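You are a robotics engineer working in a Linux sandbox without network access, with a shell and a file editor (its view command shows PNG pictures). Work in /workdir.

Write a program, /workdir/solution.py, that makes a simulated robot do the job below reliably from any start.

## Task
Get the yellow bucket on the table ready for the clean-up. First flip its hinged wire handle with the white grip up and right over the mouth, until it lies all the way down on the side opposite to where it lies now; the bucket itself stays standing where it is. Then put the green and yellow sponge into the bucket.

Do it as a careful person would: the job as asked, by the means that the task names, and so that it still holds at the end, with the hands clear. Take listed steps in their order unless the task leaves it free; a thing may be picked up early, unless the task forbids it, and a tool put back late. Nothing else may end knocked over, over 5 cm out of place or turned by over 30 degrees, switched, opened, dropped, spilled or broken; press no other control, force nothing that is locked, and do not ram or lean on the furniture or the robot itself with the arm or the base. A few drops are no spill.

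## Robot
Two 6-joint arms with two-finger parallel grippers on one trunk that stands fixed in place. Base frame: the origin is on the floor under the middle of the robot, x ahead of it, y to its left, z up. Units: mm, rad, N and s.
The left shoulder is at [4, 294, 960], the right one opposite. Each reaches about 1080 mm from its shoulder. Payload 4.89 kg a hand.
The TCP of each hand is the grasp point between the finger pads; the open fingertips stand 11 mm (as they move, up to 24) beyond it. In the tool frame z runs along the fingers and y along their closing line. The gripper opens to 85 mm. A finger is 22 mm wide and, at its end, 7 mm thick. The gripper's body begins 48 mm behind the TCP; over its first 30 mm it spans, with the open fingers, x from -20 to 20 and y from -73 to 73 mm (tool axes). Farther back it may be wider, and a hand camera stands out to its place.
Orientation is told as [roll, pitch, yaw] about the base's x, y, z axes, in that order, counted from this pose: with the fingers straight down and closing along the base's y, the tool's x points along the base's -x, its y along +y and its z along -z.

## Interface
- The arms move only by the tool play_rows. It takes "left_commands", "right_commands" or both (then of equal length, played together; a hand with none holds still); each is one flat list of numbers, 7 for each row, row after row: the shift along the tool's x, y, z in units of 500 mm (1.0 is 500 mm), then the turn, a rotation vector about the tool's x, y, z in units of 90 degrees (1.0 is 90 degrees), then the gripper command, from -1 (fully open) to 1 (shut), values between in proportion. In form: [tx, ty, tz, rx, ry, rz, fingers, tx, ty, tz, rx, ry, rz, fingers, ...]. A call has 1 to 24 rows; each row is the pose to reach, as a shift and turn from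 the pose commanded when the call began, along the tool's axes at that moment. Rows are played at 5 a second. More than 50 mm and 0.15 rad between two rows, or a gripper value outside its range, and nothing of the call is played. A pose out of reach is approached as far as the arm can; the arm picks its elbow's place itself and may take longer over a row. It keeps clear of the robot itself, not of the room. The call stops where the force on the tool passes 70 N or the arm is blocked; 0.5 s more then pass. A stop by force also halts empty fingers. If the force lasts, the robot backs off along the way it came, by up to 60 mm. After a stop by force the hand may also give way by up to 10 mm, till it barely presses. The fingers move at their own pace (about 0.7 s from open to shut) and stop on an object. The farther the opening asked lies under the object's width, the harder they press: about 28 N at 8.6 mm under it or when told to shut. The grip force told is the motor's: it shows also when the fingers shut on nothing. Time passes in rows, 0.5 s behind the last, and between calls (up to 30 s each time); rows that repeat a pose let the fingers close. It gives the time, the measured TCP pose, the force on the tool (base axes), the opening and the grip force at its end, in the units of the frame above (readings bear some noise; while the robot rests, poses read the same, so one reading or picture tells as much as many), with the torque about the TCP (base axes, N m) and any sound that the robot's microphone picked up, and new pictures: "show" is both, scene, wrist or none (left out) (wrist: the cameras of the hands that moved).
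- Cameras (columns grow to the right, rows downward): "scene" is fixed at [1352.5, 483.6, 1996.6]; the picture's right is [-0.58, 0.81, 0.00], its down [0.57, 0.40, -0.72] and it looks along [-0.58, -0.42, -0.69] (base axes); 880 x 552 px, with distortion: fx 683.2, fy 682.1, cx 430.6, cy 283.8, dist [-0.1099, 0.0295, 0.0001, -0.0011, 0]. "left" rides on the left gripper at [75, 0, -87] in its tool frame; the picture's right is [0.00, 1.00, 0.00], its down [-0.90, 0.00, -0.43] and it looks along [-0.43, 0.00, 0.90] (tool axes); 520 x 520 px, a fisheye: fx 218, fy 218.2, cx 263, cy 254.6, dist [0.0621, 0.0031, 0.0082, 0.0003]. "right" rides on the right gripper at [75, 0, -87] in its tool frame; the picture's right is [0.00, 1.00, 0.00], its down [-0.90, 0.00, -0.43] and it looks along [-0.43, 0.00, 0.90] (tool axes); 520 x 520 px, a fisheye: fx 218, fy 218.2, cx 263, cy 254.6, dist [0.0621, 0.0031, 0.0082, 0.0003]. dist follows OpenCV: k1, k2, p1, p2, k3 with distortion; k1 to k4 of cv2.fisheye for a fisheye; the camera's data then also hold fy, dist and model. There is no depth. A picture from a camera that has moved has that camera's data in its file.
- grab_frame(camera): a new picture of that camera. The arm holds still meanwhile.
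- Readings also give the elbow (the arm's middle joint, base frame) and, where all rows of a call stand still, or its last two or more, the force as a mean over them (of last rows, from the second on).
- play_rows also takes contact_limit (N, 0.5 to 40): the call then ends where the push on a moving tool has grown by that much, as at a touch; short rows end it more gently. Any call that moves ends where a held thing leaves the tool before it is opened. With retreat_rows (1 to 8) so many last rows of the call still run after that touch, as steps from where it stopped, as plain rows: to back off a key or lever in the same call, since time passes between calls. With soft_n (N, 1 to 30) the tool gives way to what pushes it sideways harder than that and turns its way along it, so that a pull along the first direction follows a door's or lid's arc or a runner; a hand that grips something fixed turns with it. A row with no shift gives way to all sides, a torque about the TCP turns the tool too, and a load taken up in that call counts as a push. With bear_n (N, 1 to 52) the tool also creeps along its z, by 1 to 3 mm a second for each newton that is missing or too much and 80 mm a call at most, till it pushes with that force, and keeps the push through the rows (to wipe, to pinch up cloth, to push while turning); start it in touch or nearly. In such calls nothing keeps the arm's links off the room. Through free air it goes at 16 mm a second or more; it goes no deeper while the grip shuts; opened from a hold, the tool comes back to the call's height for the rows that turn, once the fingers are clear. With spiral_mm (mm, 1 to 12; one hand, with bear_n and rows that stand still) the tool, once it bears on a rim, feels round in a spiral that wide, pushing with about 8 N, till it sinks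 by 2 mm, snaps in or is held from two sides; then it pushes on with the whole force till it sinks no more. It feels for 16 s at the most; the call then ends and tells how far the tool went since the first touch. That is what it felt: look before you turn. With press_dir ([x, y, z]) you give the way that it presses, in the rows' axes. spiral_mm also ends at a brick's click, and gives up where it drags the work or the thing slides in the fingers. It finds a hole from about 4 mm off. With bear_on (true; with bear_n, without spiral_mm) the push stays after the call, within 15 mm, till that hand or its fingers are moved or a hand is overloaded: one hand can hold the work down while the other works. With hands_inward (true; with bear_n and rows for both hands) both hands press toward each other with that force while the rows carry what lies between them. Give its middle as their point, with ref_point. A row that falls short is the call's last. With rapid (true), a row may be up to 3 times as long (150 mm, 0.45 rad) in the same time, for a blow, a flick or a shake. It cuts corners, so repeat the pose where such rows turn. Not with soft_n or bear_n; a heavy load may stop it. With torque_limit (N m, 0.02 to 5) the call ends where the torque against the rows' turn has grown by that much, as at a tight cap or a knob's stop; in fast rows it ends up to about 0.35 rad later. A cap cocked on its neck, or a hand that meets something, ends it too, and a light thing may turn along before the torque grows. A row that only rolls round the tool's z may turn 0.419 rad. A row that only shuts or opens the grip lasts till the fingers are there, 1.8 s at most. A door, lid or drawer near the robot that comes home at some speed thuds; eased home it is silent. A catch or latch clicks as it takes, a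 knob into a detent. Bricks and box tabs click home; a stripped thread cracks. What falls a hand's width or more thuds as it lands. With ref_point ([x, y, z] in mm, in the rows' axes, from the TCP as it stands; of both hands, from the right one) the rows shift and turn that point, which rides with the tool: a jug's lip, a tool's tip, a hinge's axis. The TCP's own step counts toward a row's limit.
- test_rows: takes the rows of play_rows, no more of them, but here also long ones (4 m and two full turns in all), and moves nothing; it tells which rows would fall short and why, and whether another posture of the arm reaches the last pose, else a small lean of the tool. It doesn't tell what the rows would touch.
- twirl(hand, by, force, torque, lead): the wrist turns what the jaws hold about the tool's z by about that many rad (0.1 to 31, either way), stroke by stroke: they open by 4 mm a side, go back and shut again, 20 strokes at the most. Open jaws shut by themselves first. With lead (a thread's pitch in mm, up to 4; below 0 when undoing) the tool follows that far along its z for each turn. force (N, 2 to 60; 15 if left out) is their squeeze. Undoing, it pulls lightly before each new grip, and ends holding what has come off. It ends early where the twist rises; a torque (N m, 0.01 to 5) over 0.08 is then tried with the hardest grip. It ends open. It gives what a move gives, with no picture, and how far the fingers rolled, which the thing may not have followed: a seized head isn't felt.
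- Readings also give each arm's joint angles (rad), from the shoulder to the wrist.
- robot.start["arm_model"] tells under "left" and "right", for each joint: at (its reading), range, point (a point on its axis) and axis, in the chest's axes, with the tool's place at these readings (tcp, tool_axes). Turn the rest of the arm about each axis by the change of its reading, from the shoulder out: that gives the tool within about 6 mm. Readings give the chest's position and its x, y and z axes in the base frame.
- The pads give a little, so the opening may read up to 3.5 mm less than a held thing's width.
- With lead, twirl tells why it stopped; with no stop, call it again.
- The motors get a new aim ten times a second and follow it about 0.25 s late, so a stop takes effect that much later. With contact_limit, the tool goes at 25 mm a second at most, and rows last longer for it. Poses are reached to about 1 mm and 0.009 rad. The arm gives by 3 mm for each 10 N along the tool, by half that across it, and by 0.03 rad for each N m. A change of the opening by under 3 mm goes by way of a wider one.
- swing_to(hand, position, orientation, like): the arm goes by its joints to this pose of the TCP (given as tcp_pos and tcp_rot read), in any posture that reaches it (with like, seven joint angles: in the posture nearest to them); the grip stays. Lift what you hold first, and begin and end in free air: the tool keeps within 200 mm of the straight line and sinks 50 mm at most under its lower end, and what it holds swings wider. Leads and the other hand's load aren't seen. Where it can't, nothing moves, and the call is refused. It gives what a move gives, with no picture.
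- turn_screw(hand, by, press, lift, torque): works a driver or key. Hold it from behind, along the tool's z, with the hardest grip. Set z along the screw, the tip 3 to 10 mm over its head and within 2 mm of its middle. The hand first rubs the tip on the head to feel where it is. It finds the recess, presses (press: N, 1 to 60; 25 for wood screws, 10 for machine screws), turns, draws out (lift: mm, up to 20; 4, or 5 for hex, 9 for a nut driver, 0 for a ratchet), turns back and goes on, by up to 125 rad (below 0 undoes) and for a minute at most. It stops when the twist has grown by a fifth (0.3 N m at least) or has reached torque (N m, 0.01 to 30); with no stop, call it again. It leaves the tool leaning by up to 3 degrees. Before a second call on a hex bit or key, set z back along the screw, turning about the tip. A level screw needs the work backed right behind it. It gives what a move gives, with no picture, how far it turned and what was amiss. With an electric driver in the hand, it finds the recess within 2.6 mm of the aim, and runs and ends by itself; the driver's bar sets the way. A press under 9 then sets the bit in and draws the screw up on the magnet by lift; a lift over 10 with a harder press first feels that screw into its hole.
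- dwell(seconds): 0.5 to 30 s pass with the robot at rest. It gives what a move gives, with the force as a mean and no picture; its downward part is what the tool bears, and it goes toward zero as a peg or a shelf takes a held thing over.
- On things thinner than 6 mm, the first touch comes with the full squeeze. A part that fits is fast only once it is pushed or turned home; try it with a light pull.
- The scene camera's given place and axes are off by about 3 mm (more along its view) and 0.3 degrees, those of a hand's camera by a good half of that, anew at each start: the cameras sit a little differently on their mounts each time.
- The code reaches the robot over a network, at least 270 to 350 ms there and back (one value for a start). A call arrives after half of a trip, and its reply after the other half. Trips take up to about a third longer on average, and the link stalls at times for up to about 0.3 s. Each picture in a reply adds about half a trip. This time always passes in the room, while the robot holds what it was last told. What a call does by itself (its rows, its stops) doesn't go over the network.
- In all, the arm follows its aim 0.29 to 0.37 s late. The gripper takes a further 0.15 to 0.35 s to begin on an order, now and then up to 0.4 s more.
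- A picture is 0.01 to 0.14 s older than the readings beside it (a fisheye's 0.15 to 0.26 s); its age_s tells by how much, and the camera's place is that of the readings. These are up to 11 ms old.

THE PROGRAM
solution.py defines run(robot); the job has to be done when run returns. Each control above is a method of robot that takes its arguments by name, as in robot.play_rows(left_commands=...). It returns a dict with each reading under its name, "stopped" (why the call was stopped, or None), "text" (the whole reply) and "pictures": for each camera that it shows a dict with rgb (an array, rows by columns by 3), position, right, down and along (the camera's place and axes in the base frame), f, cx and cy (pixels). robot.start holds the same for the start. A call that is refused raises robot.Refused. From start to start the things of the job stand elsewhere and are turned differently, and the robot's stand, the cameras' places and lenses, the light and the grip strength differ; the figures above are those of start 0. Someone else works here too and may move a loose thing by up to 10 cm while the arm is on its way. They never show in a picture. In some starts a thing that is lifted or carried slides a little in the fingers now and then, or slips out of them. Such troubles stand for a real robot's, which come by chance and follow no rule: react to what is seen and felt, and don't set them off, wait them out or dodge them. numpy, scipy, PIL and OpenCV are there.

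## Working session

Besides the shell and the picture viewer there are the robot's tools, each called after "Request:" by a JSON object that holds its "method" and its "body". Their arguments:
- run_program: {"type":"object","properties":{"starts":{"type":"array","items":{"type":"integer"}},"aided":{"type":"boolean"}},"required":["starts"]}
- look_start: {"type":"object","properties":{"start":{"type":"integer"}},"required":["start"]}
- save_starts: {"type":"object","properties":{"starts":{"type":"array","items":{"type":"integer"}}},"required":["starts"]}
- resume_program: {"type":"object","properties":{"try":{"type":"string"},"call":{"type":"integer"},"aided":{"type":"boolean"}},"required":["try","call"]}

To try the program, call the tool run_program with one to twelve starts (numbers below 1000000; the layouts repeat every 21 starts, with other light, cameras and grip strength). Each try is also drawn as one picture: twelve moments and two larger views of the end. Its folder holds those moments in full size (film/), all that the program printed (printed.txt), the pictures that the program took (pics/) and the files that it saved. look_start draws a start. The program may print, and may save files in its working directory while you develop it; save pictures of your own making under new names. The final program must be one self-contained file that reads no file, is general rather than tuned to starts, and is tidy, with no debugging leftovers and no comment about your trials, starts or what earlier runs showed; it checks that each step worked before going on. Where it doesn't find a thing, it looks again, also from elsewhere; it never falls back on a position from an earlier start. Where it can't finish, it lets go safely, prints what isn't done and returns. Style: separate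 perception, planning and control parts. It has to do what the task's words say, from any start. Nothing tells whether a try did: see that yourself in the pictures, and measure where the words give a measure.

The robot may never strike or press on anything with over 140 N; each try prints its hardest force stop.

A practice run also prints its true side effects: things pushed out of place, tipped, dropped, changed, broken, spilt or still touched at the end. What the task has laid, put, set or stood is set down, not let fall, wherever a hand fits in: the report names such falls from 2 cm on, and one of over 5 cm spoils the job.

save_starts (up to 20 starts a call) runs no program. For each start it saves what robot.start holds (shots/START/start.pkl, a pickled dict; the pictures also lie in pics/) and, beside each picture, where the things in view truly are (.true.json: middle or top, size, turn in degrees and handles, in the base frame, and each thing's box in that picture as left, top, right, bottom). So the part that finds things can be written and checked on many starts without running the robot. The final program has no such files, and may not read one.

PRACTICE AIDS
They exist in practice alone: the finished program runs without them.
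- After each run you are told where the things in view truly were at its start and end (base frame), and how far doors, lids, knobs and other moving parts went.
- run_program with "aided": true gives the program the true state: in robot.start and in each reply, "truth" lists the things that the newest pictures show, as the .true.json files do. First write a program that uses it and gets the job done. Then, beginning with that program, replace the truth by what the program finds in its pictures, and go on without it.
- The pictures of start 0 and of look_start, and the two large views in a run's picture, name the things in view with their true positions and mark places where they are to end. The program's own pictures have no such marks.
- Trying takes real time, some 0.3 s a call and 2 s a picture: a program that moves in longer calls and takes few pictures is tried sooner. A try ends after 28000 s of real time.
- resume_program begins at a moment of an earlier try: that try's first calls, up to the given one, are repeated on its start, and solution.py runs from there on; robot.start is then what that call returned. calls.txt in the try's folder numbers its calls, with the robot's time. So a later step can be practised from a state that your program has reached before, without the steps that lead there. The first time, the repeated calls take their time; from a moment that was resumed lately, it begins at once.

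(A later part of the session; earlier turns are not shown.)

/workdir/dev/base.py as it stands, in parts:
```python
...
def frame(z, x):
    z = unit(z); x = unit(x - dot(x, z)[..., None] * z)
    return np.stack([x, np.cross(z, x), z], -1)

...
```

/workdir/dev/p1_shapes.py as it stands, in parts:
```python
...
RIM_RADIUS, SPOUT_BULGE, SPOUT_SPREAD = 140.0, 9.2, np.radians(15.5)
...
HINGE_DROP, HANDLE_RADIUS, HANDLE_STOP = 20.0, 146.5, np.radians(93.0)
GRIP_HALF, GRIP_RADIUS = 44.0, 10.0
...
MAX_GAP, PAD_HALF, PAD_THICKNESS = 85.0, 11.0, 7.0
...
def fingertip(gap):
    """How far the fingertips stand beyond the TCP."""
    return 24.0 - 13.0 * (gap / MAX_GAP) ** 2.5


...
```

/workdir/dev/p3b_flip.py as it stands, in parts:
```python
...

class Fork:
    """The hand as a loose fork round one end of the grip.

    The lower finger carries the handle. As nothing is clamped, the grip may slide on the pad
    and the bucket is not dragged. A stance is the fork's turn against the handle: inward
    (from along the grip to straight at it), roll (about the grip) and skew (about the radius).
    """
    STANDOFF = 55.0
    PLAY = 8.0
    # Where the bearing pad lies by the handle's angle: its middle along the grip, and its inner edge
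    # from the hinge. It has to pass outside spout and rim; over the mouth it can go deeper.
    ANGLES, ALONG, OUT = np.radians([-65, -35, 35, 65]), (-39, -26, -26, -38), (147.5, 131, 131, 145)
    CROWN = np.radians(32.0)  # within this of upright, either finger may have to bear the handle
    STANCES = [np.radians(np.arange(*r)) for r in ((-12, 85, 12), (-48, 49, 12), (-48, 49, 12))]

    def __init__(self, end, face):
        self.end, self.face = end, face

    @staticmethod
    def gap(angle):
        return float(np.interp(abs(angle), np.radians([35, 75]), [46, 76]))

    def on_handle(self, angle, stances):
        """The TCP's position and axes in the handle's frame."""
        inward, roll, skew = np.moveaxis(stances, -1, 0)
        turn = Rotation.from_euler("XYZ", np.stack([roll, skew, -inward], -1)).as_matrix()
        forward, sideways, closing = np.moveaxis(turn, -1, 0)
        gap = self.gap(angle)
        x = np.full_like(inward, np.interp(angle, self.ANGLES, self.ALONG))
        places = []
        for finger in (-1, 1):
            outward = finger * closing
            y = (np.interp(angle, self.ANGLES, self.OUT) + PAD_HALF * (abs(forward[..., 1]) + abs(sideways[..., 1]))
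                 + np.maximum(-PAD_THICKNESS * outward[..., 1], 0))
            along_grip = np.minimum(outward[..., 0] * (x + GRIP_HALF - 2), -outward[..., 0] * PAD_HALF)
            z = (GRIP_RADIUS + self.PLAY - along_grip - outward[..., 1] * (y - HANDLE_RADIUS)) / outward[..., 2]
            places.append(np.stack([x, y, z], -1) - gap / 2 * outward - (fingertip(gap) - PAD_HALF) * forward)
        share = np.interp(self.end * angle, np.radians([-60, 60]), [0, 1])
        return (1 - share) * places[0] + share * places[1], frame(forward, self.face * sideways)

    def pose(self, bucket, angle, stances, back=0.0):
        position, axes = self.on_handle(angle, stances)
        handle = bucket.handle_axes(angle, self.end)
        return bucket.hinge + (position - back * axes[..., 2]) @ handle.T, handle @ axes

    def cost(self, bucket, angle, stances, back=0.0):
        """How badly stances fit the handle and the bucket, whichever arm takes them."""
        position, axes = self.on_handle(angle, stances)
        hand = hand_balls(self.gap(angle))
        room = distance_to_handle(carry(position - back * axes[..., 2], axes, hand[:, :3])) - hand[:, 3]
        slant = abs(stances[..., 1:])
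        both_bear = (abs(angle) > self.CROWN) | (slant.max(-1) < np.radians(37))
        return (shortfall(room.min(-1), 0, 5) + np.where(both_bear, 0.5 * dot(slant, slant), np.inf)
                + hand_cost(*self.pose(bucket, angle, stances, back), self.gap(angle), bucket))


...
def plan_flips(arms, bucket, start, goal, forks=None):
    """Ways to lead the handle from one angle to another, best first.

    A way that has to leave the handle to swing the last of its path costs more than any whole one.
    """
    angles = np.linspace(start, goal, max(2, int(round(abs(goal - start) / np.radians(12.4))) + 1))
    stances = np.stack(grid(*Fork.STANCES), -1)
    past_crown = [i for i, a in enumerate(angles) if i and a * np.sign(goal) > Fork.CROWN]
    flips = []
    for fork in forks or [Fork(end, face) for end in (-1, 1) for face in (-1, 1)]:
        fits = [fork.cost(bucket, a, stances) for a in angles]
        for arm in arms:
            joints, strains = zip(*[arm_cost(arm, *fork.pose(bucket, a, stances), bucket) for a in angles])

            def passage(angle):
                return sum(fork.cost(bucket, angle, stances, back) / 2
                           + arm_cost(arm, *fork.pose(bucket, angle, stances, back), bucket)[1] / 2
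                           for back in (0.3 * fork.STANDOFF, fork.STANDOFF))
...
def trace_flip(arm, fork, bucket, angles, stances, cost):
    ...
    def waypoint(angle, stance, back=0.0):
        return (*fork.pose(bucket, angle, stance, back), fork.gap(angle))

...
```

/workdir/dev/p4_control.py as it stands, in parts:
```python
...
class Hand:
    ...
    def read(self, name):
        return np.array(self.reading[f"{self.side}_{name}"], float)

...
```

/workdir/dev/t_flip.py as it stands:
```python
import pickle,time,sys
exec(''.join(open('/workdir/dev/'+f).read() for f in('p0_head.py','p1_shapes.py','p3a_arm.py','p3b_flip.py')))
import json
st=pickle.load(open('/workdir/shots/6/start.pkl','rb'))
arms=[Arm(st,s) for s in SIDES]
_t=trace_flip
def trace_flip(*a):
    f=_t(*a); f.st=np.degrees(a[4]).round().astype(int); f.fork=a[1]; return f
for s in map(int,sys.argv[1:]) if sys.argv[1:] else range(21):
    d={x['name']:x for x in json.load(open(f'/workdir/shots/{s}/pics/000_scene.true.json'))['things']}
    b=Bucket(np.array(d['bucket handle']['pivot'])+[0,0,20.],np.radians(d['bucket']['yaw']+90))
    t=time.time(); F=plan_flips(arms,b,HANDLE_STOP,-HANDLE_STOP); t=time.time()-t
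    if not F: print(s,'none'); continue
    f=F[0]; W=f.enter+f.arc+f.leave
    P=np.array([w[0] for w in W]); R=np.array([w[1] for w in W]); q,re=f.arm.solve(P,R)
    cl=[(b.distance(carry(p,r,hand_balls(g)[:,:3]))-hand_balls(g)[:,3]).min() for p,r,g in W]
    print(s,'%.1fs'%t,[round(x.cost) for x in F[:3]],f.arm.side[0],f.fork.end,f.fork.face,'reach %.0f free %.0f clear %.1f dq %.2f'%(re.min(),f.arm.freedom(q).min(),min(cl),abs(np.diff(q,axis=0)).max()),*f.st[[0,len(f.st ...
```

```bash
cd /workdir; python3 - <<'E'
p='/workdir/dev/p3b_flip.py'; s=open(p).read()
old=s[s.index("class Fork:"):s.index("    def pose(self, bucket")]
new='''class Fork:
    """The hand as a loose fork round one end of the grip.

    The lower finger carries the handle, and nothing is clamped. A stance is the fork's turn against
    the handle: inward (from along the grip to straight at it), roll (about the grip) and skew (about
    the radius). A loaded pad that slides toward the hinge would drag the light bucket, so the pad
    stays just outside the rim till the handle is nearly upright, and only then goes deeper.
    """
    GAP, STANDOFF, PLAY = 62.0, 55.0, 8.0
    CROWN = np.radians(42.0)  # within this of upright, either finger may have to bear the handle
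    STANCES = [np.radians(np.arange(*r)) for r in ((-12, 85, 12), (-48, 49, 12), (-48, 49, 12))]
    PAD_CORNERS = np.array(list(itertools.product((-PAD_HALF, PAD_HALF), (-PAD_HALF, PAD_HALF), (0, PAD_THICKNESS))))

    def __init__(self, end, face, side):
        """Which end of the grip it takes, which way the camera faces, on which side the handle starts."""
        self.end, self.face, self.side = end, face, side

    def on_handle(self, angle, stances):
        """The TCP's position and axes in the handle's frame."""
        inward, roll, skew = np.moveaxis(stances, -1, 0)
        turn = Rotation.from_euler("XYZ", np.stack([roll, skew, -inward], -1)).as_matrix()
        forward, sideways, closing = np.moveaxis(turn, -1, 0)
        deep = np.interp(self.side * angle, np.radians([-70, -40, 5, 25]), [0, 1, 1, 0])
        radius = (1 - deep) * (RIM_RADIUS + (4.5 if angle > 0 else 10)) + deep * (HANDLE_RADIUS - 11)
        x = np.full_like(inward, 8 * deep - GRIP_HALF + 8)
        places = []
        for finger in (-1, 1):
            outward = finger * closing
            corners = self.PAD_CORNERS @ np.stack([forward, sideways, outward], -2)
            y = (np.sqrt(radius ** 2 - (x[..., None] + corners[..., 0]) ** 2) - corners[..., 1]).max(-1)
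            along_grip = np.minimum(outward[..., 0] * (x + GRIP_HALF - 2), -outward[..., 0] * PAD_HALF)
            z = (GRIP_RADIUS + self.PLAY - along_grip - outward[..., 1] * (y - HANDLE_RADIUS)) / outward[..., 2]
            places.append(np.stack([x, y, z], -1) - self.GAP / 2 * outward - (fingertip(self.GAP) - PAD_HALF) * forward)
        lifting = np.interp(self.side * angle, np.radians([-45, 20]), [0, 1])
        share = lifting if self.end == self.side else 1 - lifting
        return (1 - share) * places[0] + share * places[1], frame(forward, self.face * sideways)

'''
s=s.replace(old,new).replace("self.gap(angle)","self.GAP").replace("fork.gap(angle)","fork.GAP")
s=s.replace("Fork(end, face) for","Fork(end, face, np.sign(start - goal)) for")
s=s.replace("""        both_bear = (abs(angle) > self.CROWN) | (slant.max(-1) < np.radians(37))
""","""        both_bear = (abs(angle) > self.CROWN) | (slant < np.radians([13, 25])).all(-1)
""")
open(p,'w').write(s)
E
python3 dev/t_flip.py
```

```text
0 3.2s [2, 3] r 1 -1 reach 153 free 35 clear 7.5 dq 0.21 [ 12   0 -24] [24  0  0] [24 12 12]
1 3.3s [1, 442] l -1 -1 reach 63 free 44 clear 6.5 dq 0.09 [24 12 12] [24  0  0] [ 24 -12 -12]
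2 3.1s [3, 5, 7] l -1 -1 reach 42 free 61 clear 6.5 dq 0.16 [24 12 12] [ 12   0 -12] [-12  24 -12]
3 3.0s [1, 7] l -1 -1 reach 98 free 43 clear 6.6 dq 0.08 [24 12 12] [24  0  0] [ 24 -12 -12]
4 3.0s [1, 3, 224] l 1 -1 reach 146 free 41 clear 6.5 dq 0.09 [ 24 -12 -12] [24  0  0] [24 12 12]
5 3.3s [1, 4, 4] l -1 -1 reach 74 free 48 clear 6.5 dq 0.11 [24 12 12] [ 12   0 -12] [ 12   0 -12]
6 3.3s [1, 2, 5] l 1 -1 reach 208 free 26 clear 6.5 dq 0.09 [ 24 -12 -12] [24  0  0] [24 12 12]
7 3.3s [2, 4] r 1 -1 reach 62 free 23 clear 7.0 dq 0.11 [ 12   0 -24] [ 12   0 -12] [24 12 12]
8 3.1s [4, 7, 14] r -1 -1 reach 63 free 38 clear 7.5 dq 0.15 [-12 -24  48] [24  0  0] [ 24 -12 -12]
9 3.1s [7] l -1 -1 reach 16 free 91 clear 6.5 dq 0.15 [-12 -24  12] [24  0 12] [ 24 -12 -12]
10 2.7s [3] l -1 -1 reach 42 free 102 clear 7.0 dq 0.13 [-12 -12  24] [24  0 12] [ 24 -12 -12]
11 2.9s [1, 6] r 1 -1 reach 63 free 30 clear 6.5 dq 0.09 [ 24 -12 -12] [24  0  0] [24 12 12]
12 3.4s [1, 2, 223] r -1 -1 reach 196 free 31 clear 6.5 dq 0.09 [24 12 12] [24  0  0] [ 24 -24 -12]
13 3.2s [2, 2, 441] r -1 -1 reach 169 free 37 clear 5.5 dq 0.11 [12  0 12] [24  0  0] [ 24 -12 -12]
14 3.2s [442, 448] r 1 -1 reach 10 free 35 clear 6.5 dq 0.12 [ 24 -12 -12] [24  0 12] [ 0 12 36]
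15 3.5s [3] r 1 -1 reach 38 free 111 clear 7.0 dq 0.13 [-12  12 -24] [ 24   0 -12] [24 12 12]
16 3.1s [1, 220, 439] l 1 -1 reach 61 free 51 clear 6.5 dq 0.09 [ 24 -12 -12] [24  0  0] [24 12 12]
17 2.9s [1, 2] l 1 -1 reach 130 free 29 clear 6.5 dq 0.09 [ 24 -12 -12] [24  0  0] [24 24 12]
18 2.7s [2, 6] r 1 -1 reach 44 free 21 clear 7.5 dq 0.10 [ 24 -24 -12] [24  0  0] [24 12 12]
19 3.1s [2, 4] r -1 -1 reach 53 free 22 clear 6.5 dq 0.12 [24 12 12] [ 12   0 -12] [ 12   0 -24]
20 3.4s [220, 225] r -1 -1 reach 32 free 34 clear 6.5 dq 0.14 [36 12 12] [ 12   0 -12] [-12   0 -24]
```

```bash
cd /workdir; ls; ls dev; wc -l dev/*.py; cat dev/build.sh
```

```text
data
dev
pics
runs
shots
solution.py
start0
base.py
build.sh
common.py
exp1.py
exp2.py
exp3.py
exp4.py
exp5.py
exp6.py
exp7.py
exp8.py
feas.py
mont.py
p0_head.py
p1_shapes.py
p2_percept.py
p3a_arm.py
p3b_flip.py
p3c_route.py
p3d_sponge.py
p4_control.py
t_b.py
t_flip.py
t_route.py
t_sp.py
tools.py
  125 dev/base.py
   25 dev/common.py
   26 dev/exp1.py
   30 dev/exp2.py
   12 dev/exp3.py
   26 dev/exp4.py
   37 dev/exp5.py
   30 dev/exp6.py
   79 dev/exp7.py
   44 dev/exp8.py
   32 dev/feas.py
    9 dev/mont.py
   72 dev/p0_head.py
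  120 dev/p1_shapes.py
  151 dev/p2_percept.py
   84 dev/p3a_arm.py
  158 dev/p3b_flip.py
   91 dev/p3c_route.py
   98 dev/p3d_sponge.py
   75 dev/p4_control.py
   14 dev/t_b.py
   17 dev/t_flip.py
   25 dev/t_route.py
   17 dev/t_sp.py
   15 dev/tools.py
 1412 total
cd /workdir/dev; cat p0_head.py p1_shapes.py p2_percept.py p3a_arm.py p3b_flip.py p3c_route.py p3d_sponge.py p4_control.py "$@" > ../solution.py
```

```bash
cd /workdir/dev; cat p0_head.py p1_shapes.py p2_percept.py
```

```text
"""Flip the yellow bucket's handle to its other side, then put the sponge into the bucket.

Parts: shapes of the things, perception, planning, control, and the job that joins them.
Lengths are in mm and angles in rad, in the robot's base frame unless a name says otherwise.
"""
import itertools
from dataclasses import dataclass, replace

import cv2
import numpy as np
from scipy.ndimage import gaussian_filter1d, map_coordinates
from scipy.optimize import least_squares
from scipy.spatial.transform import Rotation

UP = np.array([0.0, 0.0, 1.0])
SIDES = ("left", "right")


class Trouble(Exception):
    """A step cannot be finished."""


# ----------------------------------------------------------------------------- geometry

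def dot(a, b):
    return np.einsum("...i,...i->...", a, b)


def norm(v):
    return np.sqrt(dot(v, v))


def unit(v):
    return v / norm(v)[..., None]


def wrap(angle):
    return (angle + np.pi) % (2 * np.pi) - np.pi


def level(angle):
    """The horizontal unit vector with this bearing."""
    return np.stack([np.cos(angle), np.sin(angle), np.zeros_like(angle)], -1)


def bearing(v):
    return np.arctan2(v[..., 1], v[..., 0])


def frame(z, x):
    """The rotation matrix with this z axis whose x axis is as near as can be to x."""
    z, x = np.broadcast_arrays(unit(z), x)
    x = unit(x - dot(x, z)[..., None] * z)
    return np.stack([x, np.cross(z, x), z], -1)


def carry(position, axes, points):
    """Points (..., n, 3) given in a frame, in the base frame."""
    return position[..., None, :] + points @ np.swapaxes(axes, -1, -2)


def segment_distance(points, a, b):
    span = b - a
    share = np.clip(dot(points - a, span) / dot(span, span), 0, 1)
    return norm(points - a - share[..., None] * span)


def grid(*values):
    """All combinations of the values, as one flat array for each of them."""
    return [v.ravel() for v in np.meshgrid(*values, indexing="ij")]


# ----------------------------------------------------------------------------- shapes

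RIM_RADIUS, SPOUT_BULGE, SPOUT_SPREAD = 140.0, 9.2, np.radians(15.5)
RIM_RINGS, WALL_RINGS = ((137.0, 0.0), (RIM_RADIUS, -8.0)), ((132.0, -12.0), (103.0, -262.0))  # radius, height
BUCKET_HEIGHT, BUCKET_DEPTH, FLOOR_RADIUS = 265.0, 260.0, 101.0
HINGE_DROP, HANDLE_RADIUS, HANDLE_STOP = 20.0, 146.5, np.radians(93.0)
GRIP_HALF, GRIP_RADIUS = 44.0, 10.0
SPONGE_SIZE = np.array([92.0, 62.0, 32.0])
MAX_GAP, PAD_HALF, PAD_THICKNESS = 85.0, 11.0, 7.0
CAMERA_PLACE, CAMERA_TILT = np.array([75.0, 0.0, -87.0]), np.arcsin(0.43)


def spout_bulge(off_spout):
    """How far the rim stands out of its circle at this angle from the spout."""
    return SPOUT_BULGE * np.exp(-(wrap(off_spout) / SPOUT_SPREAD) ** 2)


def wall_tables():
    """Look-up tables: the distance from the bucket's round section by radius and height,
    and how far spout and hinge lugs stand out of it by the cosine of the angle from the spout."""
    strokes = (((0, -263), (101, -263), 3), ((102, -262), (129, -12), 3),
               ((129, -52), (133, -10), 4), ((131, -5), (135, -7), 5))
    cells = np.stack(np.meshgrid(np.arange(400), np.arange(-400, 300), indexing="ij"), -1)
    section = np.min([segment_distance(cells, np.array(a), np.array(b)) - half for a, b, half in strokes], 0)
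    cosine = np.linspace(-1, 1, 1001)
    return section, spout_bulge(np.arccos(cosine)) + 6 * np.exp(-(cosine / 0.15) ** 2)


SECTION, BULGES = wall_tables()


@dataclass(frozen=True)
class Bucket:
    """An upright bucket. The handle's angle counts from upright, positive away from the spout."""
    top: np.ndarray
    spout: float

    @property
    def hinge(self):
        return self.top - HINGE_DROP * UP

    @property
    def table_z(self):
        return self.top[2] - BUCKET_HEIGHT

    @property
    def floor_z(self):
        return self.top[2] - BUCKET_DEPTH

    def handle_axes(self, angle, end=1):
        """The handle's frame: x along the hinge (one way or the other), y from the hinge to the grip."""
        angle = np.asarray(angle, float)[..., None]
        out = np.cos(angle) * UP - np.sin(angle) * level(self.spout)
        along = np.broadcast_to(end * level(self.spout - np.pi / 2), out.shape)
        return np.stack([along, out, np.cross(along, out)], -1)

    def distance(self, points):
        """Distance of points from the bucket's wall and floor, inside or outside."""
        d = points - self.top
        radius, height = np.sqrt(d[..., 0] ** 2 + d[..., 1] ** 2) + 1e-6, d[..., 2]
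        cosine = d @ level(self.spout) / radius
        radius = radius - BULGES[((cosine + 1) * 500 + 0.5).astype(int)] * np.clip(1 + height / 60, 0, 1)
        return SECTION[np.clip(radius + 0.5, 0, 399).astype(int), np.clip(height + 400.5, 0, 699).astype(int)]

    def handle_distance(self, points, angle):
        return distance_to_handle((points - self.hinge) @ self.handle_axes(angle))


def distance_to_handle(points):
    """Distance from the grip and the wire of points given in the handle's frame."""
    end = np.array([GRIP_HALF - 4, 0.0, 0.0])
    middle = np.array([0.0, HANDLE_RADIUS, 0.0])
    grip = segment_distance(points, middle - end, middle + end) - GRIP_RADIUS
    x, y, z = np.moveaxis(points, -1, 0)
    wire = np.hypot(np.hypot(np.hypot(x, np.maximum(y, 0)) - HANDLE_RADIUS, z), np.minimum(y, 0)) - 3
    return np.minimum(grip, wire)


@dataclass(frozen=True)
class Sponge:
    """The sponge's middle and its axes: along its length, along its width, out of its green face."""
    middle: np.ndarray
    axes: np.ndarray

    @property
    def upright_axis(self):
        return int(np.argmax(abs(self.axes[2])))

    def corners(self):
        signs = np.array(list(itertools.product((-0.5, 0.5), repeat=3)))
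        return carry(self.middle, self.axes, signs * SPONGE_SIZE)

    def moved(self, position, axes):
        """This sponge, given in a frame, in the base frame."""
        return Sponge(position + axes @ self.middle, axes @ self.axes)

    def relative_to(self, position, axes):
        return Sponge((self.middle - position) @ axes, axes.T @ self.axes)


def fingertip(gap):
    """How far the fingertips stand beyond the TCP."""
    return 24.0 - 13.0 * (gap / MAX_GAP) ** 2.5


PAD_BALLS = 24


def hand_balls(gap):
    """Balls (x, y, z, radius in the tool's frame) that fill the hand; the pads' come first."""
    tip, pad = fingertip(gap), gap / 2 + PAD_THICKNESS / 2
    pads = [(x, y, tip - back, PAD_THICKNESS / 2)
            for y in (-pad, pad) for x in (-8, 0, 8) for back in (3, 12, 22, 33)]
    links = [(0, s * y, tip - back, radius) for s in (-1, 1) for y, back, radius in (
        (pad + 7, 42, 14), (pad + 18, 46, 13), (pad / 2 + 37, 68, 15), (pad / 4 + 48, 90, 16))]
    body = [(0, -20, -68, 22), (0, 20, -68, 22), (0, 0, -120, 44), (0, 0, -160, 42), (0, 0, -200, 42),
            (-40, 0, -96, 27), (52, 0, -106, 12), (80, 0, -94, 22)]
    return np.array(pads + links + body, float)


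# ----------------------------------------------------------------------------- perception

TINT=[0,1,-1]
def white_balanced(rgb):
    """The picture, smoothed a little and scaled so that its near-grey parts are grey."""
    colours = cv2.GaussianBlur(rgb.astype(np.float32), (0, 0), 0.7) + 2
    low, high = colours.min(-1), colours.max(-1)
    greys = colours[(low > 50) & (high < 245) & (low > 0.72 * high)]
    if len(greys) < 2000:
        return colours
    return colours / np.median(greys / greys.mean(-1, keepdims=True), 0)


class View:
    """One picture with its camera: where it is yellow, where green, and where nothing is in the way."""
    FINGERTIP_ROW, LENS_RADIUS = 22, 250  # px from the centre of a hand camera's picture

    def __init__(self, picture):
        self.eye = np.array(picture["position"], float)
        self.axes = np.array([picture["right"], picture["down"], picture["along"]], float)
        self.focal = np.array([picture["f"], picture["fy"]], float)
        self.centre = np.array([picture["cx"], picture["cy"]], float)
        self.dist = np.array(picture["dist"], float)
        self.fisheye = picture["model"] == "fisheye"
        self.colours = white_balanced(picture["rgb"])
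        hue, self.saturation, value = cv2.split(cv2.cvtColor(self.colours / 255, cv2.COLOR_RGB2HSV))
        self.yellow = (hue > 40.3) & (hue < 75) & (self.saturation > 0.34) & (value > 0.12)
        self.green = (hue >= 75) & (hue < 175) & (self.saturation > 0.22) & (value > 0.07)
        self.tint = self.colours @ np.float32(TINT)
        self.clear = np.ones_like(self.yellow)
        if self.fisheye:
            rows, columns = np.indices(hue.shape) - self.centre[::-1, None, None]
            in_lens = np.hypot(rows, columns) < self.LENS_RADIUS
            self.clear = in_lens & ((rows < self.FINGERTIP_ROW) | self.yellow | self.green)

    def project(self, points):
        x, y, z = np.moveaxis((points - self.eye) @ self.axes.T, -1, 0)
        k = self.dist
        if self.fisheye:
            radius = np.hypot(x, y) + 1e-9
            angle = np.arctan2(radius, z)
            scale = angle * np.polyval([*k[3::-1], 1], np.minimum(angle ** 2, 2)) / radius
            flat = x * scale, y * scale
        else:
            x, y = x / np.maximum(z, 1), y / np.maximum(z, 1)
            square = x * x + y * y
            scale = np.polyval([k[4], k[1], k[0], 1], np.minimum(square, 1)) + 2 * (k[2] * y + k[3] * x)
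            flat = x * scale + k[3] * square, y * scale + k[2] * square
        return np.stack(flat, -1) * self.focal + self.centre

    def rays(self, pixels):
        flat = (np.asarray(pixels, float).reshape(-1, 1, 2) - self.centre) / self.focal
        undistort = cv2.fisheye.undistortPoints if self.fisheye else cv2.undistortPoints
        flat = undistort(flat, np.eye(3), self.dist).reshape(-1, 2)
        return unit(np.c_[flat, np.ones(len(flat))] @ self.axes)

    def pixel_size(self, points):
        return norm(points - self.eye) / self.focal[0]

    def sample(self, points, *images):
        """The images' values where a table of points is seen; nothing outside the picture."""
        pixels = self.project(points).astype(np.float32)
        return [cv2.remap(image.astype(np.float32, copy=False), pixels, None, cv2.INTER_LINEAR) for image in images]


def blobs(mask, least_area):
    """Centroids and areas of a mask's patches, the largest first."""
    solid = cv2.morphologyEx(mask.astype(np.uint8), cv2.MORPH_OPEN, np.ones((3, 3), np.uint8))
    _, _, stats, centroids = cv2.connectedComponentsWithStats(solid)
    areas = stats[:, cv2.CC_STAT_AREA]
    return [(centroids[k], areas[k]) for k in 1 + np.argsort(-areas[1:]) if areas[k] >= least_area]


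def bucket_outline(eye, bucket):
    """Points on the bucket's silhouette as seen from the eye, and their outward normals."""
    angles = np.linspace(-np.pi, np.pi, 144, endpoint=False)
    around = level(angles + bucket.spout)
    rim = [(radius + spout_bulge(angles))[:, None] * around + z * UP for radius, z in RIM_RINGS]
    wall = [radius * around + z * UP for radius, z in np.linspace(*WALL_RINGS, 4)]
    outlines, hulls = [], []
    for piece in (rim, wall):
        cloud = np.concatenate(piece) + bucket.top - eye
        ahead = unit(bucket.top - eye + [0, 0, np.clip(eye[2] - bucket.top[2], piece[-1][0, 2], piece[0][0, 2])])
        plane = frame(ahead, np.array([0.3, 0.5, 0.1]))

        def flatten(points, plane=plane):
            local = points @ plane
            return (1000 * local[:, :2] / np.maximum(local[:, 2:], 1)).astype(np.float32)

        corners = cloud[cv2.convexHull(flatten(cloud), returnPoints=False)[:, 0]]
        corners = np.vstack([corners, corners[:1]])
        lengths = np.r_[0, np.cumsum(norm(np.diff(corners, axis=0)))]
        points = np.stack([np.interp(np.arange(0, lengths[-1], 4), lengths, c) for c in corners.T], -1)
        normals = unit(np.cross(np.roll(points, -1, 0) - np.roll(points, 1, 0), points))
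        outlines.append((points, normals))
        hulls.append((flatten, flatten(corners)))
    kept = []
    for (points, normals), (flatten, hull) in zip(outlines, hulls[::-1]):
        outside = [cv2.pointPolygonTest(hull, p, False) < 0 for p in flatten(points).tolist()]
        kept.append((points[outside] + eye, normals[outside]))
    return [np.concatenate(part) for part in zip(*kept)]


def edge_offsets(view, points, normals, reach):
    """How many px along each normal the yellow ends: inf where it doesn't within reach, nan where hidden."""
    steps = np.arange(-reach - 2, reach + 2.1, 0.25)
    probes = points[:, None] + np.outer(view.pixel_size(points), steps)[..., None] * normals[:, None]
    tint, yellow, clear = view.sample(probes, view.tint, view.yellow, view.clear)
    ends = (yellow[:, :-16] > 0.5) & (yellow[:, 16:] < 0.5) & (clear[:, 16:] > 0.99)
    steps = steps[8:-8]
    strength = ends * (tint[:, 5:-11] - tint[:, 11:-5]) * np.exp(-(steps / reach) ** 2)
    offsets = np.where(strength.max(1) > 0, steps[strength.argmax(1)], np.inf)
    return np.where(clear[:, len(steps) // 2 + 16] > 0.99, offsets, np.nan)


def fit_bucket(view, bucket, reaches, turning=False):
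    """The bucket moved so that its outline follows the picture's, and the share of the outline that does."""
    for reach in reaches:
        points, normals = bucket_outline(view.eye, bucket)
        offsets = edge_offsets(view, points, normals, reach)
        found = np.isfinite(offsets)
        sweep = turning * dot(normals, np.cross(UP, points - bucket.top)) / RIM_RADIUS
        effects = (np.c_[normals, sweep] / view.pixel_size(points)[:, None])[found]
        step = np.zeros(4)
        for scale in np.geomspace(reach, max(reach / 6, 0.7), 6):
            weighted = effects.T / (1 + ((offsets[found] - effects @ step) / scale) ** 2) ** 2
            step = np.linalg.solve(weighted @ effects + 0.03 * np.eye(4), weighted @ offsets[found])
        bucket = Bucket(bucket.top + step[:3], wrap(bucket.spout + step[3] / RIM_RADIUS))
    misses = (offsets[found] - effects @ step) / np.maximum(1, 1.2 / view.pixel_size(points[found]))
    return bucket, np.exp(-(misses / 1.5) ** 2).sum() / max(np.count_nonzero(~np.isnan(offsets)), 80)


def find_bucket(view):
    """The bucket, with its spout in any direction, from a view of most of it; or None."""
    fits = []
    for centroid, area in blobs(view.yellow, 1200)[:2]:
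        distance = view.focal[0] * np.sqrt(2 * RIM_RADIUS * BUCKET_HEIGHT / area)
        for stretch in (0.75, 0.9, 1.05):
            top = view.eye + stretch * distance * view.rays(centroid)[0] + 0.35 * BUCKET_HEIGHT * UP
            fits.append(fit_bucket(view, Bucket(top, 0.0), (40, 30, 20, 12, 6, 4)))
    bucket, support = max(fits, key=lambda fit: fit[1], default=(None, 0))
    return bucket if support > 0.45 else None


def find_spout(view, bucket):
    """The bucket turned so that its spout fits a view from above; None if no one way fits best."""
    fits = [fit_bucket(view, replace(bucket, spout=spout), (7, 5, 4), turning=True)
            for spout in np.radians(np.arange(0, 360, 15))]
    best, support = max(fits, key=lambda fit: fit[1])
    rival = max(other for fit, other in fits if abs(wrap(fit.spout - best.spout)) > 0.4)
    return best, support, rival
```

```bash
cd /workdir/dev; cat p3a_arm.py p3b_flip.py
```

```text
# ----------------------------------------------------------------------------- planning

class Arm:
    """Closed-form kinematics of one arm; the left one is the mirror image of the right one."""
    FOREARM_RADIUS, WRIST_RADIUS = 64.0, 54.0
    BEND_RANGE = (0.25, 2.57)  # between a straight wrist and the fingers meeting the forearm
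    PARKED = np.array([-0.35, -0.2, 1.0, 0.8, np.pi / 2, 0.0])

    def __init__(self, start, side):
        model = start["arm_model"][side]
        points, axes = np.array(model["point"]), np.array(model["axis"])
        self.side = side
        self.mirror = np.array([1.0, np.sign(axes[0, 2]), 1.0])
        self.base = np.array(start["chest position"]) + points[0]
        self.low, self.high = np.delete(model["range"], 2, axis=0).T
        self.low[4], self.high[4] = self.BEND_RANGE
        self.low[2] = -np.inf  # a stretched elbow is told by the reach
        self.upper = norm(np.cross(points[3] - points[1], axes[1]))
        self.fore = norm(np.cross(points[4] - points[3], axes[1]))
        self.offsets = np.abs((points[[1, 4, 5]] - points[0]) @ axes[1])
        self.wrist = abs((points[6] - points[5]) @ axes[5])
        self.tool = norm(np.cross(model["tcp"] - points[5], axes[5]))
        self.parked_twin = np.array([self.base, *self.chain(self.PARKED)[:2]]) * [1, -1, 1]

    def solve(self, position, axes):
        """Joint angles for tool poses, and how much reach is left there (below 0: out of reach)."""
        x, z = axes[..., 0] * self.mirror, axes[..., 2] * self.mirror
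        d = (position - self.base) * self.mirror - self.tool * z
        pan = bearing(d) - np.arcsin(np.minimum(self.offsets[2] / np.hypot(d[..., 0], d[..., 1]), 1))
        ahead, across = level(pan), level(pan + np.pi / 2)
        bend = np.arccos(np.clip(dot(z, across), -1, 1))
        pitch = np.arctan2(-dot(z, ahead), -z[..., 2])
        link = np.cos(pitch)[..., None] * ahead - np.sin(pitch)[..., None] * UP
        a, b = dot(d - self.wrist * link, ahead), d[..., 2] - self.wrist * link[..., 2]
        cosine = (a * a + b * b - self.upper ** 2 - self.fore ** 2) / (2 * self.upper * self.fore)
        elbow = np.arccos(np.clip(cosine, -1, 1))
        lift = np.arctan2(a, b) - np.arctan2(self.fore * np.sin(elbow), self.upper + self.fore * np.cos(elbow))
        middle = (self.low[3] + self.high[3]) / 2
        nod = wrap(lift + elbow - pitch - middle) + middle
        roll = np.arctan2(dot(x, np.cross(link, z)), -dot(x, link))
        return np.stack([pan, lift, elbow, nod, bend, roll], -1), self.upper + self.fore - np.hypot(a, b)

    def chain(self, joints):
        """Shoulder, elbow and the three wrist points, then the TCP's position and axes."""
        pan, lift, elbow, nod, bend, roll = np.moveaxis(np.asarray(joints)[..., None], -2, 0)
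        ahead, across = level(pan[..., 0]), level(pan[..., 0] + np.pi / 2)

        def leaning(angle):
            return np.sin(angle) * ahead + np.cos(angle) * UP

        pitch = lift + elbow - nod
        link = leaning(pitch + np.pi / 2)
        z = np.cos(bend) * across - np.sin(bend) * leaning(pitch)
        x = np.sin(roll) * np.cross(link, z) - np.cos(roll) * link
        knee = self.upper * leaning(lift) + self.offsets[1] * across
        first = knee + self.fore * leaning(lift + elbow)
        second = first + (self.offsets[2] - self.offsets[1]) * across
        third = second + self.wrist * link
        points = [self.offsets[0] * across, knee, first, second, third, third + self.tool * z]
        return (*[self.base + p * self.mirror for p in points], frame(z * self.mirror, x * self.mirror))

    def pose(self, joints):
        return self.chain(joints)[-2:]

    def balls(self, joints):
        """Middles and radii of balls that fill the arm from the elbow to the wrist."""
        _, knee, first, second, third, _, axes = self.chain(joints)
        forearm = [knee + (first - knee) * s for s in (0, 0.25, 0.5, 0.7, 0.85, 1)]
        wrist = [first + (second - first) * s for s in (-0.15, 0.33, 0.67, 1)]
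        wrist += [second + (third - second) * s for s in (-0.15, 0.33, 0.67)]
        radii = [self.FOREARM_RADIUS] * len(forearm) + [self.WRIST_RADIUS] * len(wrist) + [46.0, 46.0]
        return np.stack(forearm + wrist + [third, third - 20 * axes[..., 2]], -2), np.array(radii)

    def freedom(self, joints):
        """The room (about mm) left to the joints' ends, from the hand's camera to the forearm,
        and from the wrist to the shoulder and upper arm of the other arm when that is parked."""
        _, knee, first, second, third, position, axes = self.chain(joints)
        ends = np.minimum(joints - self.low, self.high - joints).min(-1)
        camera = segment_distance(position + axes @ CAMERA_PLACE, knee, first)
        twin = np.min([segment_distance(point, a, b) for point in (first, second, third)
                       for a, b in zip(self.parked_twin, self.parked_twin[1:])], 0)
        return np.min([200 * ends - 8, camera - 75, twin - 165], 0)


def shortfall(value, least, enough):
    """A cost that is endless under `least` and fades from 1 to nothing at `enough`."""
    return np.where(value < least, np.inf, np.clip((enough - value) / (enough - least), 0, 1) ** 2)


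def hand_cost(position, axes, gap, bucket, caution=1):
    """How badly the hand at these poses crowds the bucket."""
    hand = hand_balls(gap)
    room = (bucket.distance(carry(position, axes, hand[:, :3])) - hand[:, 3]) / caution
    return shortfall(room[..., :PAD_BALLS].min(-1), 3, 8) + shortfall(room[..., PAD_BALLS:].min(-1), 6, 20)


def arm_cost(arm, position, axes, bucket):
    """Joint angles for tool poses, and how badly they strain the reach or crowd bucket and table."""
    joints, reach = arm.solve(position, axes)
    middles, radii = arm.balls(joints)
    to_bucket = (bucket.distance(middles) - radii).min(-1)
    to_table = (middles[..., 2] - radii).min(-1) - bucket.table_z
    return joints, (2 * shortfall(reach, 5, 50) + shortfall(arm.freedom(joints), 0, 30)
                    + shortfall(to_bucket, 8, 40) + shortfall(to_table, 60, 130))


@dataclass
class Flip:
    """Tool poses with gaps: from the standoff into the fork's place, along the arc, and out again."""
    arm: Arm
    enter: list
    arc: list
    leave: list
    cost: float


class Fork:
    """The hand as a loose fork round one end of the grip.

    The lower finger carries the handle, and nothing is clamped. A stance is the fork's turn against
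    the handle: inward (from along the grip to straight at it), roll (about the grip) and skew (about
    the radius). A loaded pad that slides toward the hinge would drag the light bucket, so the pad
    stays just outside the rim till the handle is nearly upright, and only then goes deeper.
    """
    GAP, STANDOFF, PLAY = 62.0, 55.0, 8.0
    CROWN = np.radians(42.0)  # within this of upright, either finger may have to bear the handle
    STANCES = [np.radians(np.arange(*r)) for r in ((-12, 85, 12), (-48, 49, 12), (-48, 49, 12))]
    PAD_CORNERS = np.array(list(itertools.product((-PAD_HALF, PAD_HALF), (-PAD_HALF, PAD_HALF), (0, PAD_THICKNESS))))

    def __init__(self, end, face, side):
        """Which end of the grip it takes, which way the camera faces, on which side the handle starts."""
        self.end, self.face, self.side = end, face, side

    def on_handle(self, angle, stances):
        """The TCP's position and axes in the handle's frame."""
        inward, roll, skew = np.moveaxis(stances, -1, 0)
        turn = Rotation.from_euler("XYZ", np.stack([roll, skew, -inward], -1)).as_matrix()
        forward, sideways, closing = np.moveaxis(turn, -1, 0)
        deep = np.interp(self.side * angle, np.radians([-70, -40, 5, 25]), [0, 1, 1, 0])
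        radius = (1 - deep) * (RIM_RADIUS + (4.5 if angle > 0 else 10)) + deep * (HANDLE_RADIUS - 11)
        x = np.full_like(inward, 8 * deep - GRIP_HALF + 8)
        places = []
        for finger in (-1, 1):
            outward = finger * closing
            corners = self.PAD_CORNERS @ np.stack([forward, sideways, outward], -2)
            y = (np.sqrt(radius ** 2 - (x[..., None] + corners[..., 0]) ** 2) - corners[..., 1]).max(-1)
            along_grip = np.minimum(outward[..., 0] * (x + GRIP_HALF - 2), -outward[..., 0] * PAD_HALF)
            z = (GRIP_RADIUS + self.PLAY - along_grip - outward[..., 1] * (y - HANDLE_RADIUS)) / outward[..., 2]
            places.append(np.stack([x, y, z], -1) - self.GAP / 2 * outward - (fingertip(self.GAP) - PAD_HALF) * forward)
        lifting = np.interp(self.side * angle, np.radians([-45, 20]), [0, 1])
        share = lifting if self.end == self.side else 1 - lifting
        return (1 - share) * places[0] + share * places[1], frame(forward, self.face * sideways)

    def pose(self, bucket, angle, stances, back=0.0):
        position, axes = self.on_handle(angle, stances)
        handle = bucket.handle_axes(angle, self.end)
        return bucket.hinge + (position - back * axes[..., 2]) @ handle.T, handle @ axes

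    def cost(self, bucket, angle, stances, back=0.0):
        """How badly stances fit the handle and the bucket, whichever arm takes them."""
        position, axes = self.on_handle(angle, stances)
        hand = hand_balls(self.GAP)
        room = distance_to_handle(carry(position - back * axes[..., 2], axes, hand[:, :3])) - hand[:, 3]
        slant = abs(stances[..., 1:])
        both_bear = (abs(angle) > self.CROWN) | (slant < np.radians([13, 25])).all(-1)
        return (shortfall(room.min(-1), 0, 5) + np.where(both_bear, 0.5 * dot(slant, slant), np.inf)
                + hand_cost(*self.pose(bucket, angle, stances, back), self.GAP, bucket))


def cheapest_tracks(costs, joints, shape):
    """Dynamic programming through stages of a grid, stepping to neighbours only.

    Gives for each stage the least cost of ending at each cell, and the cell before it.
    """
    cells = np.stack(np.unravel_index(np.arange(np.prod(shape)), shape), -1)
    steps = np.array(list(itertools.product((-1, 0, 1), repeat=len(shape))))
    near = np.ravel_multi_index(np.moveaxis(cells[:, None] + steps, -1, 0), shape, mode="clip")
    totals, before = [costs[0]], [None]
    for stage in range(1, len(costs)):
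        move = joints[stage][:, None] - joints[stage - 1][near]
        through = totals[-1][near] + np.where(abs(move).max(-1) < 0.7, dot(move, move), np.inf)
        totals.append(through.min(1) + costs[stage])
        before.append(near[np.arange(len(near)), through.argmin(1)])
    return totals, before


def backtrack(before, stage, cell):
    """The cells, from the first stage on, of the track that ends at this one."""
    track = [cell]
    for back in before[stage:0:-1]:
        track.insert(0, back[track[0]])
    return track


def plan_flips(arms, bucket, start, goal, forks=None):
    """Ways to lead the handle from one angle to another, best first.

    A way that has to leave the handle to swing the last of its path costs more than any whole one.
    """
    angles = np.linspace(start, goal, max(2, int(round(abs(goal - start) / np.radians(12.4))) + 1))
    stances = np.stack(grid(*Fork.STANCES), -1)
    past_crown = [i for i, a in enumerate(angles) if i and a * np.sign(goal) > Fork.CROWN]
    flips = []
    for fork in forks or [Fork(end, face, np.sign(start - goal)) for end in (-1, 1) for face in (-1, 1)]:
        fits = [fork.cost(bucket, a, stances) for a in angles]
        for arm in arms:
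            joints, strains = zip(*[arm_cost(arm, *fork.pose(bucket, a, stances), bucket) for a in angles])

            def passage(angle):
                return sum(fork.cost(bucket, angle, stances, back) / 2
                           + arm_cost(arm, *fork.pose(bucket, angle, stances, back), bucket)[1] / 2
                           for back in (0.3 * fork.STANDOFF, fork.STANDOFF))

            costs = np.array(fits) + np.array(strains)
            costs[0] = 2 * costs[0] + passage(start)
            totals, before = cheapest_tracks(costs, joints, [len(s) for s in Fork.STANCES])
            for last in reversed(past_crown):
                if not np.isfinite(totals[last].min()):
                    continue
                total = totals[last] + costs[last] + passage(angles[last])
                if np.isfinite(total.min()):
                    track = backtrack(before, last, total.argmin())
                    cost = total.min() + 1000 * abs(goal - angles[last])
                    flips.append(trace_flip(arm, fork, bucket, angles[:last + 1], stances[track], cost))
                    break
    return sorted(flips, key=lambda flip: flip.cost)


def trace_flip(arm, fork, bucket, angles, stances, cost):
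    """The poses of a flip, at three to a stage."""
    def waypoint(angle, stance, back=0.0):
        return (*fork.pose(bucket, angle, stance, back), fork.GAP)

    stages = np.arange(len(angles))
    fine = np.linspace(0, stages[-1], 3 * stages[-1] + 1)
    arc = [waypoint(np.interp(s, stages, angles), np.array([np.interp(s, stages, c) for c in stances.T]))
           for s in fine]
    backs = np.linspace(fork.STANDOFF, 0, 6)
    return Flip(arm, [waypoint(angles[0], stances[0], b) for b in backs], arc[1:],
                [waypoint(angles[-1], stances[-1], b) for b in backs[-2::-1]], cost)
```

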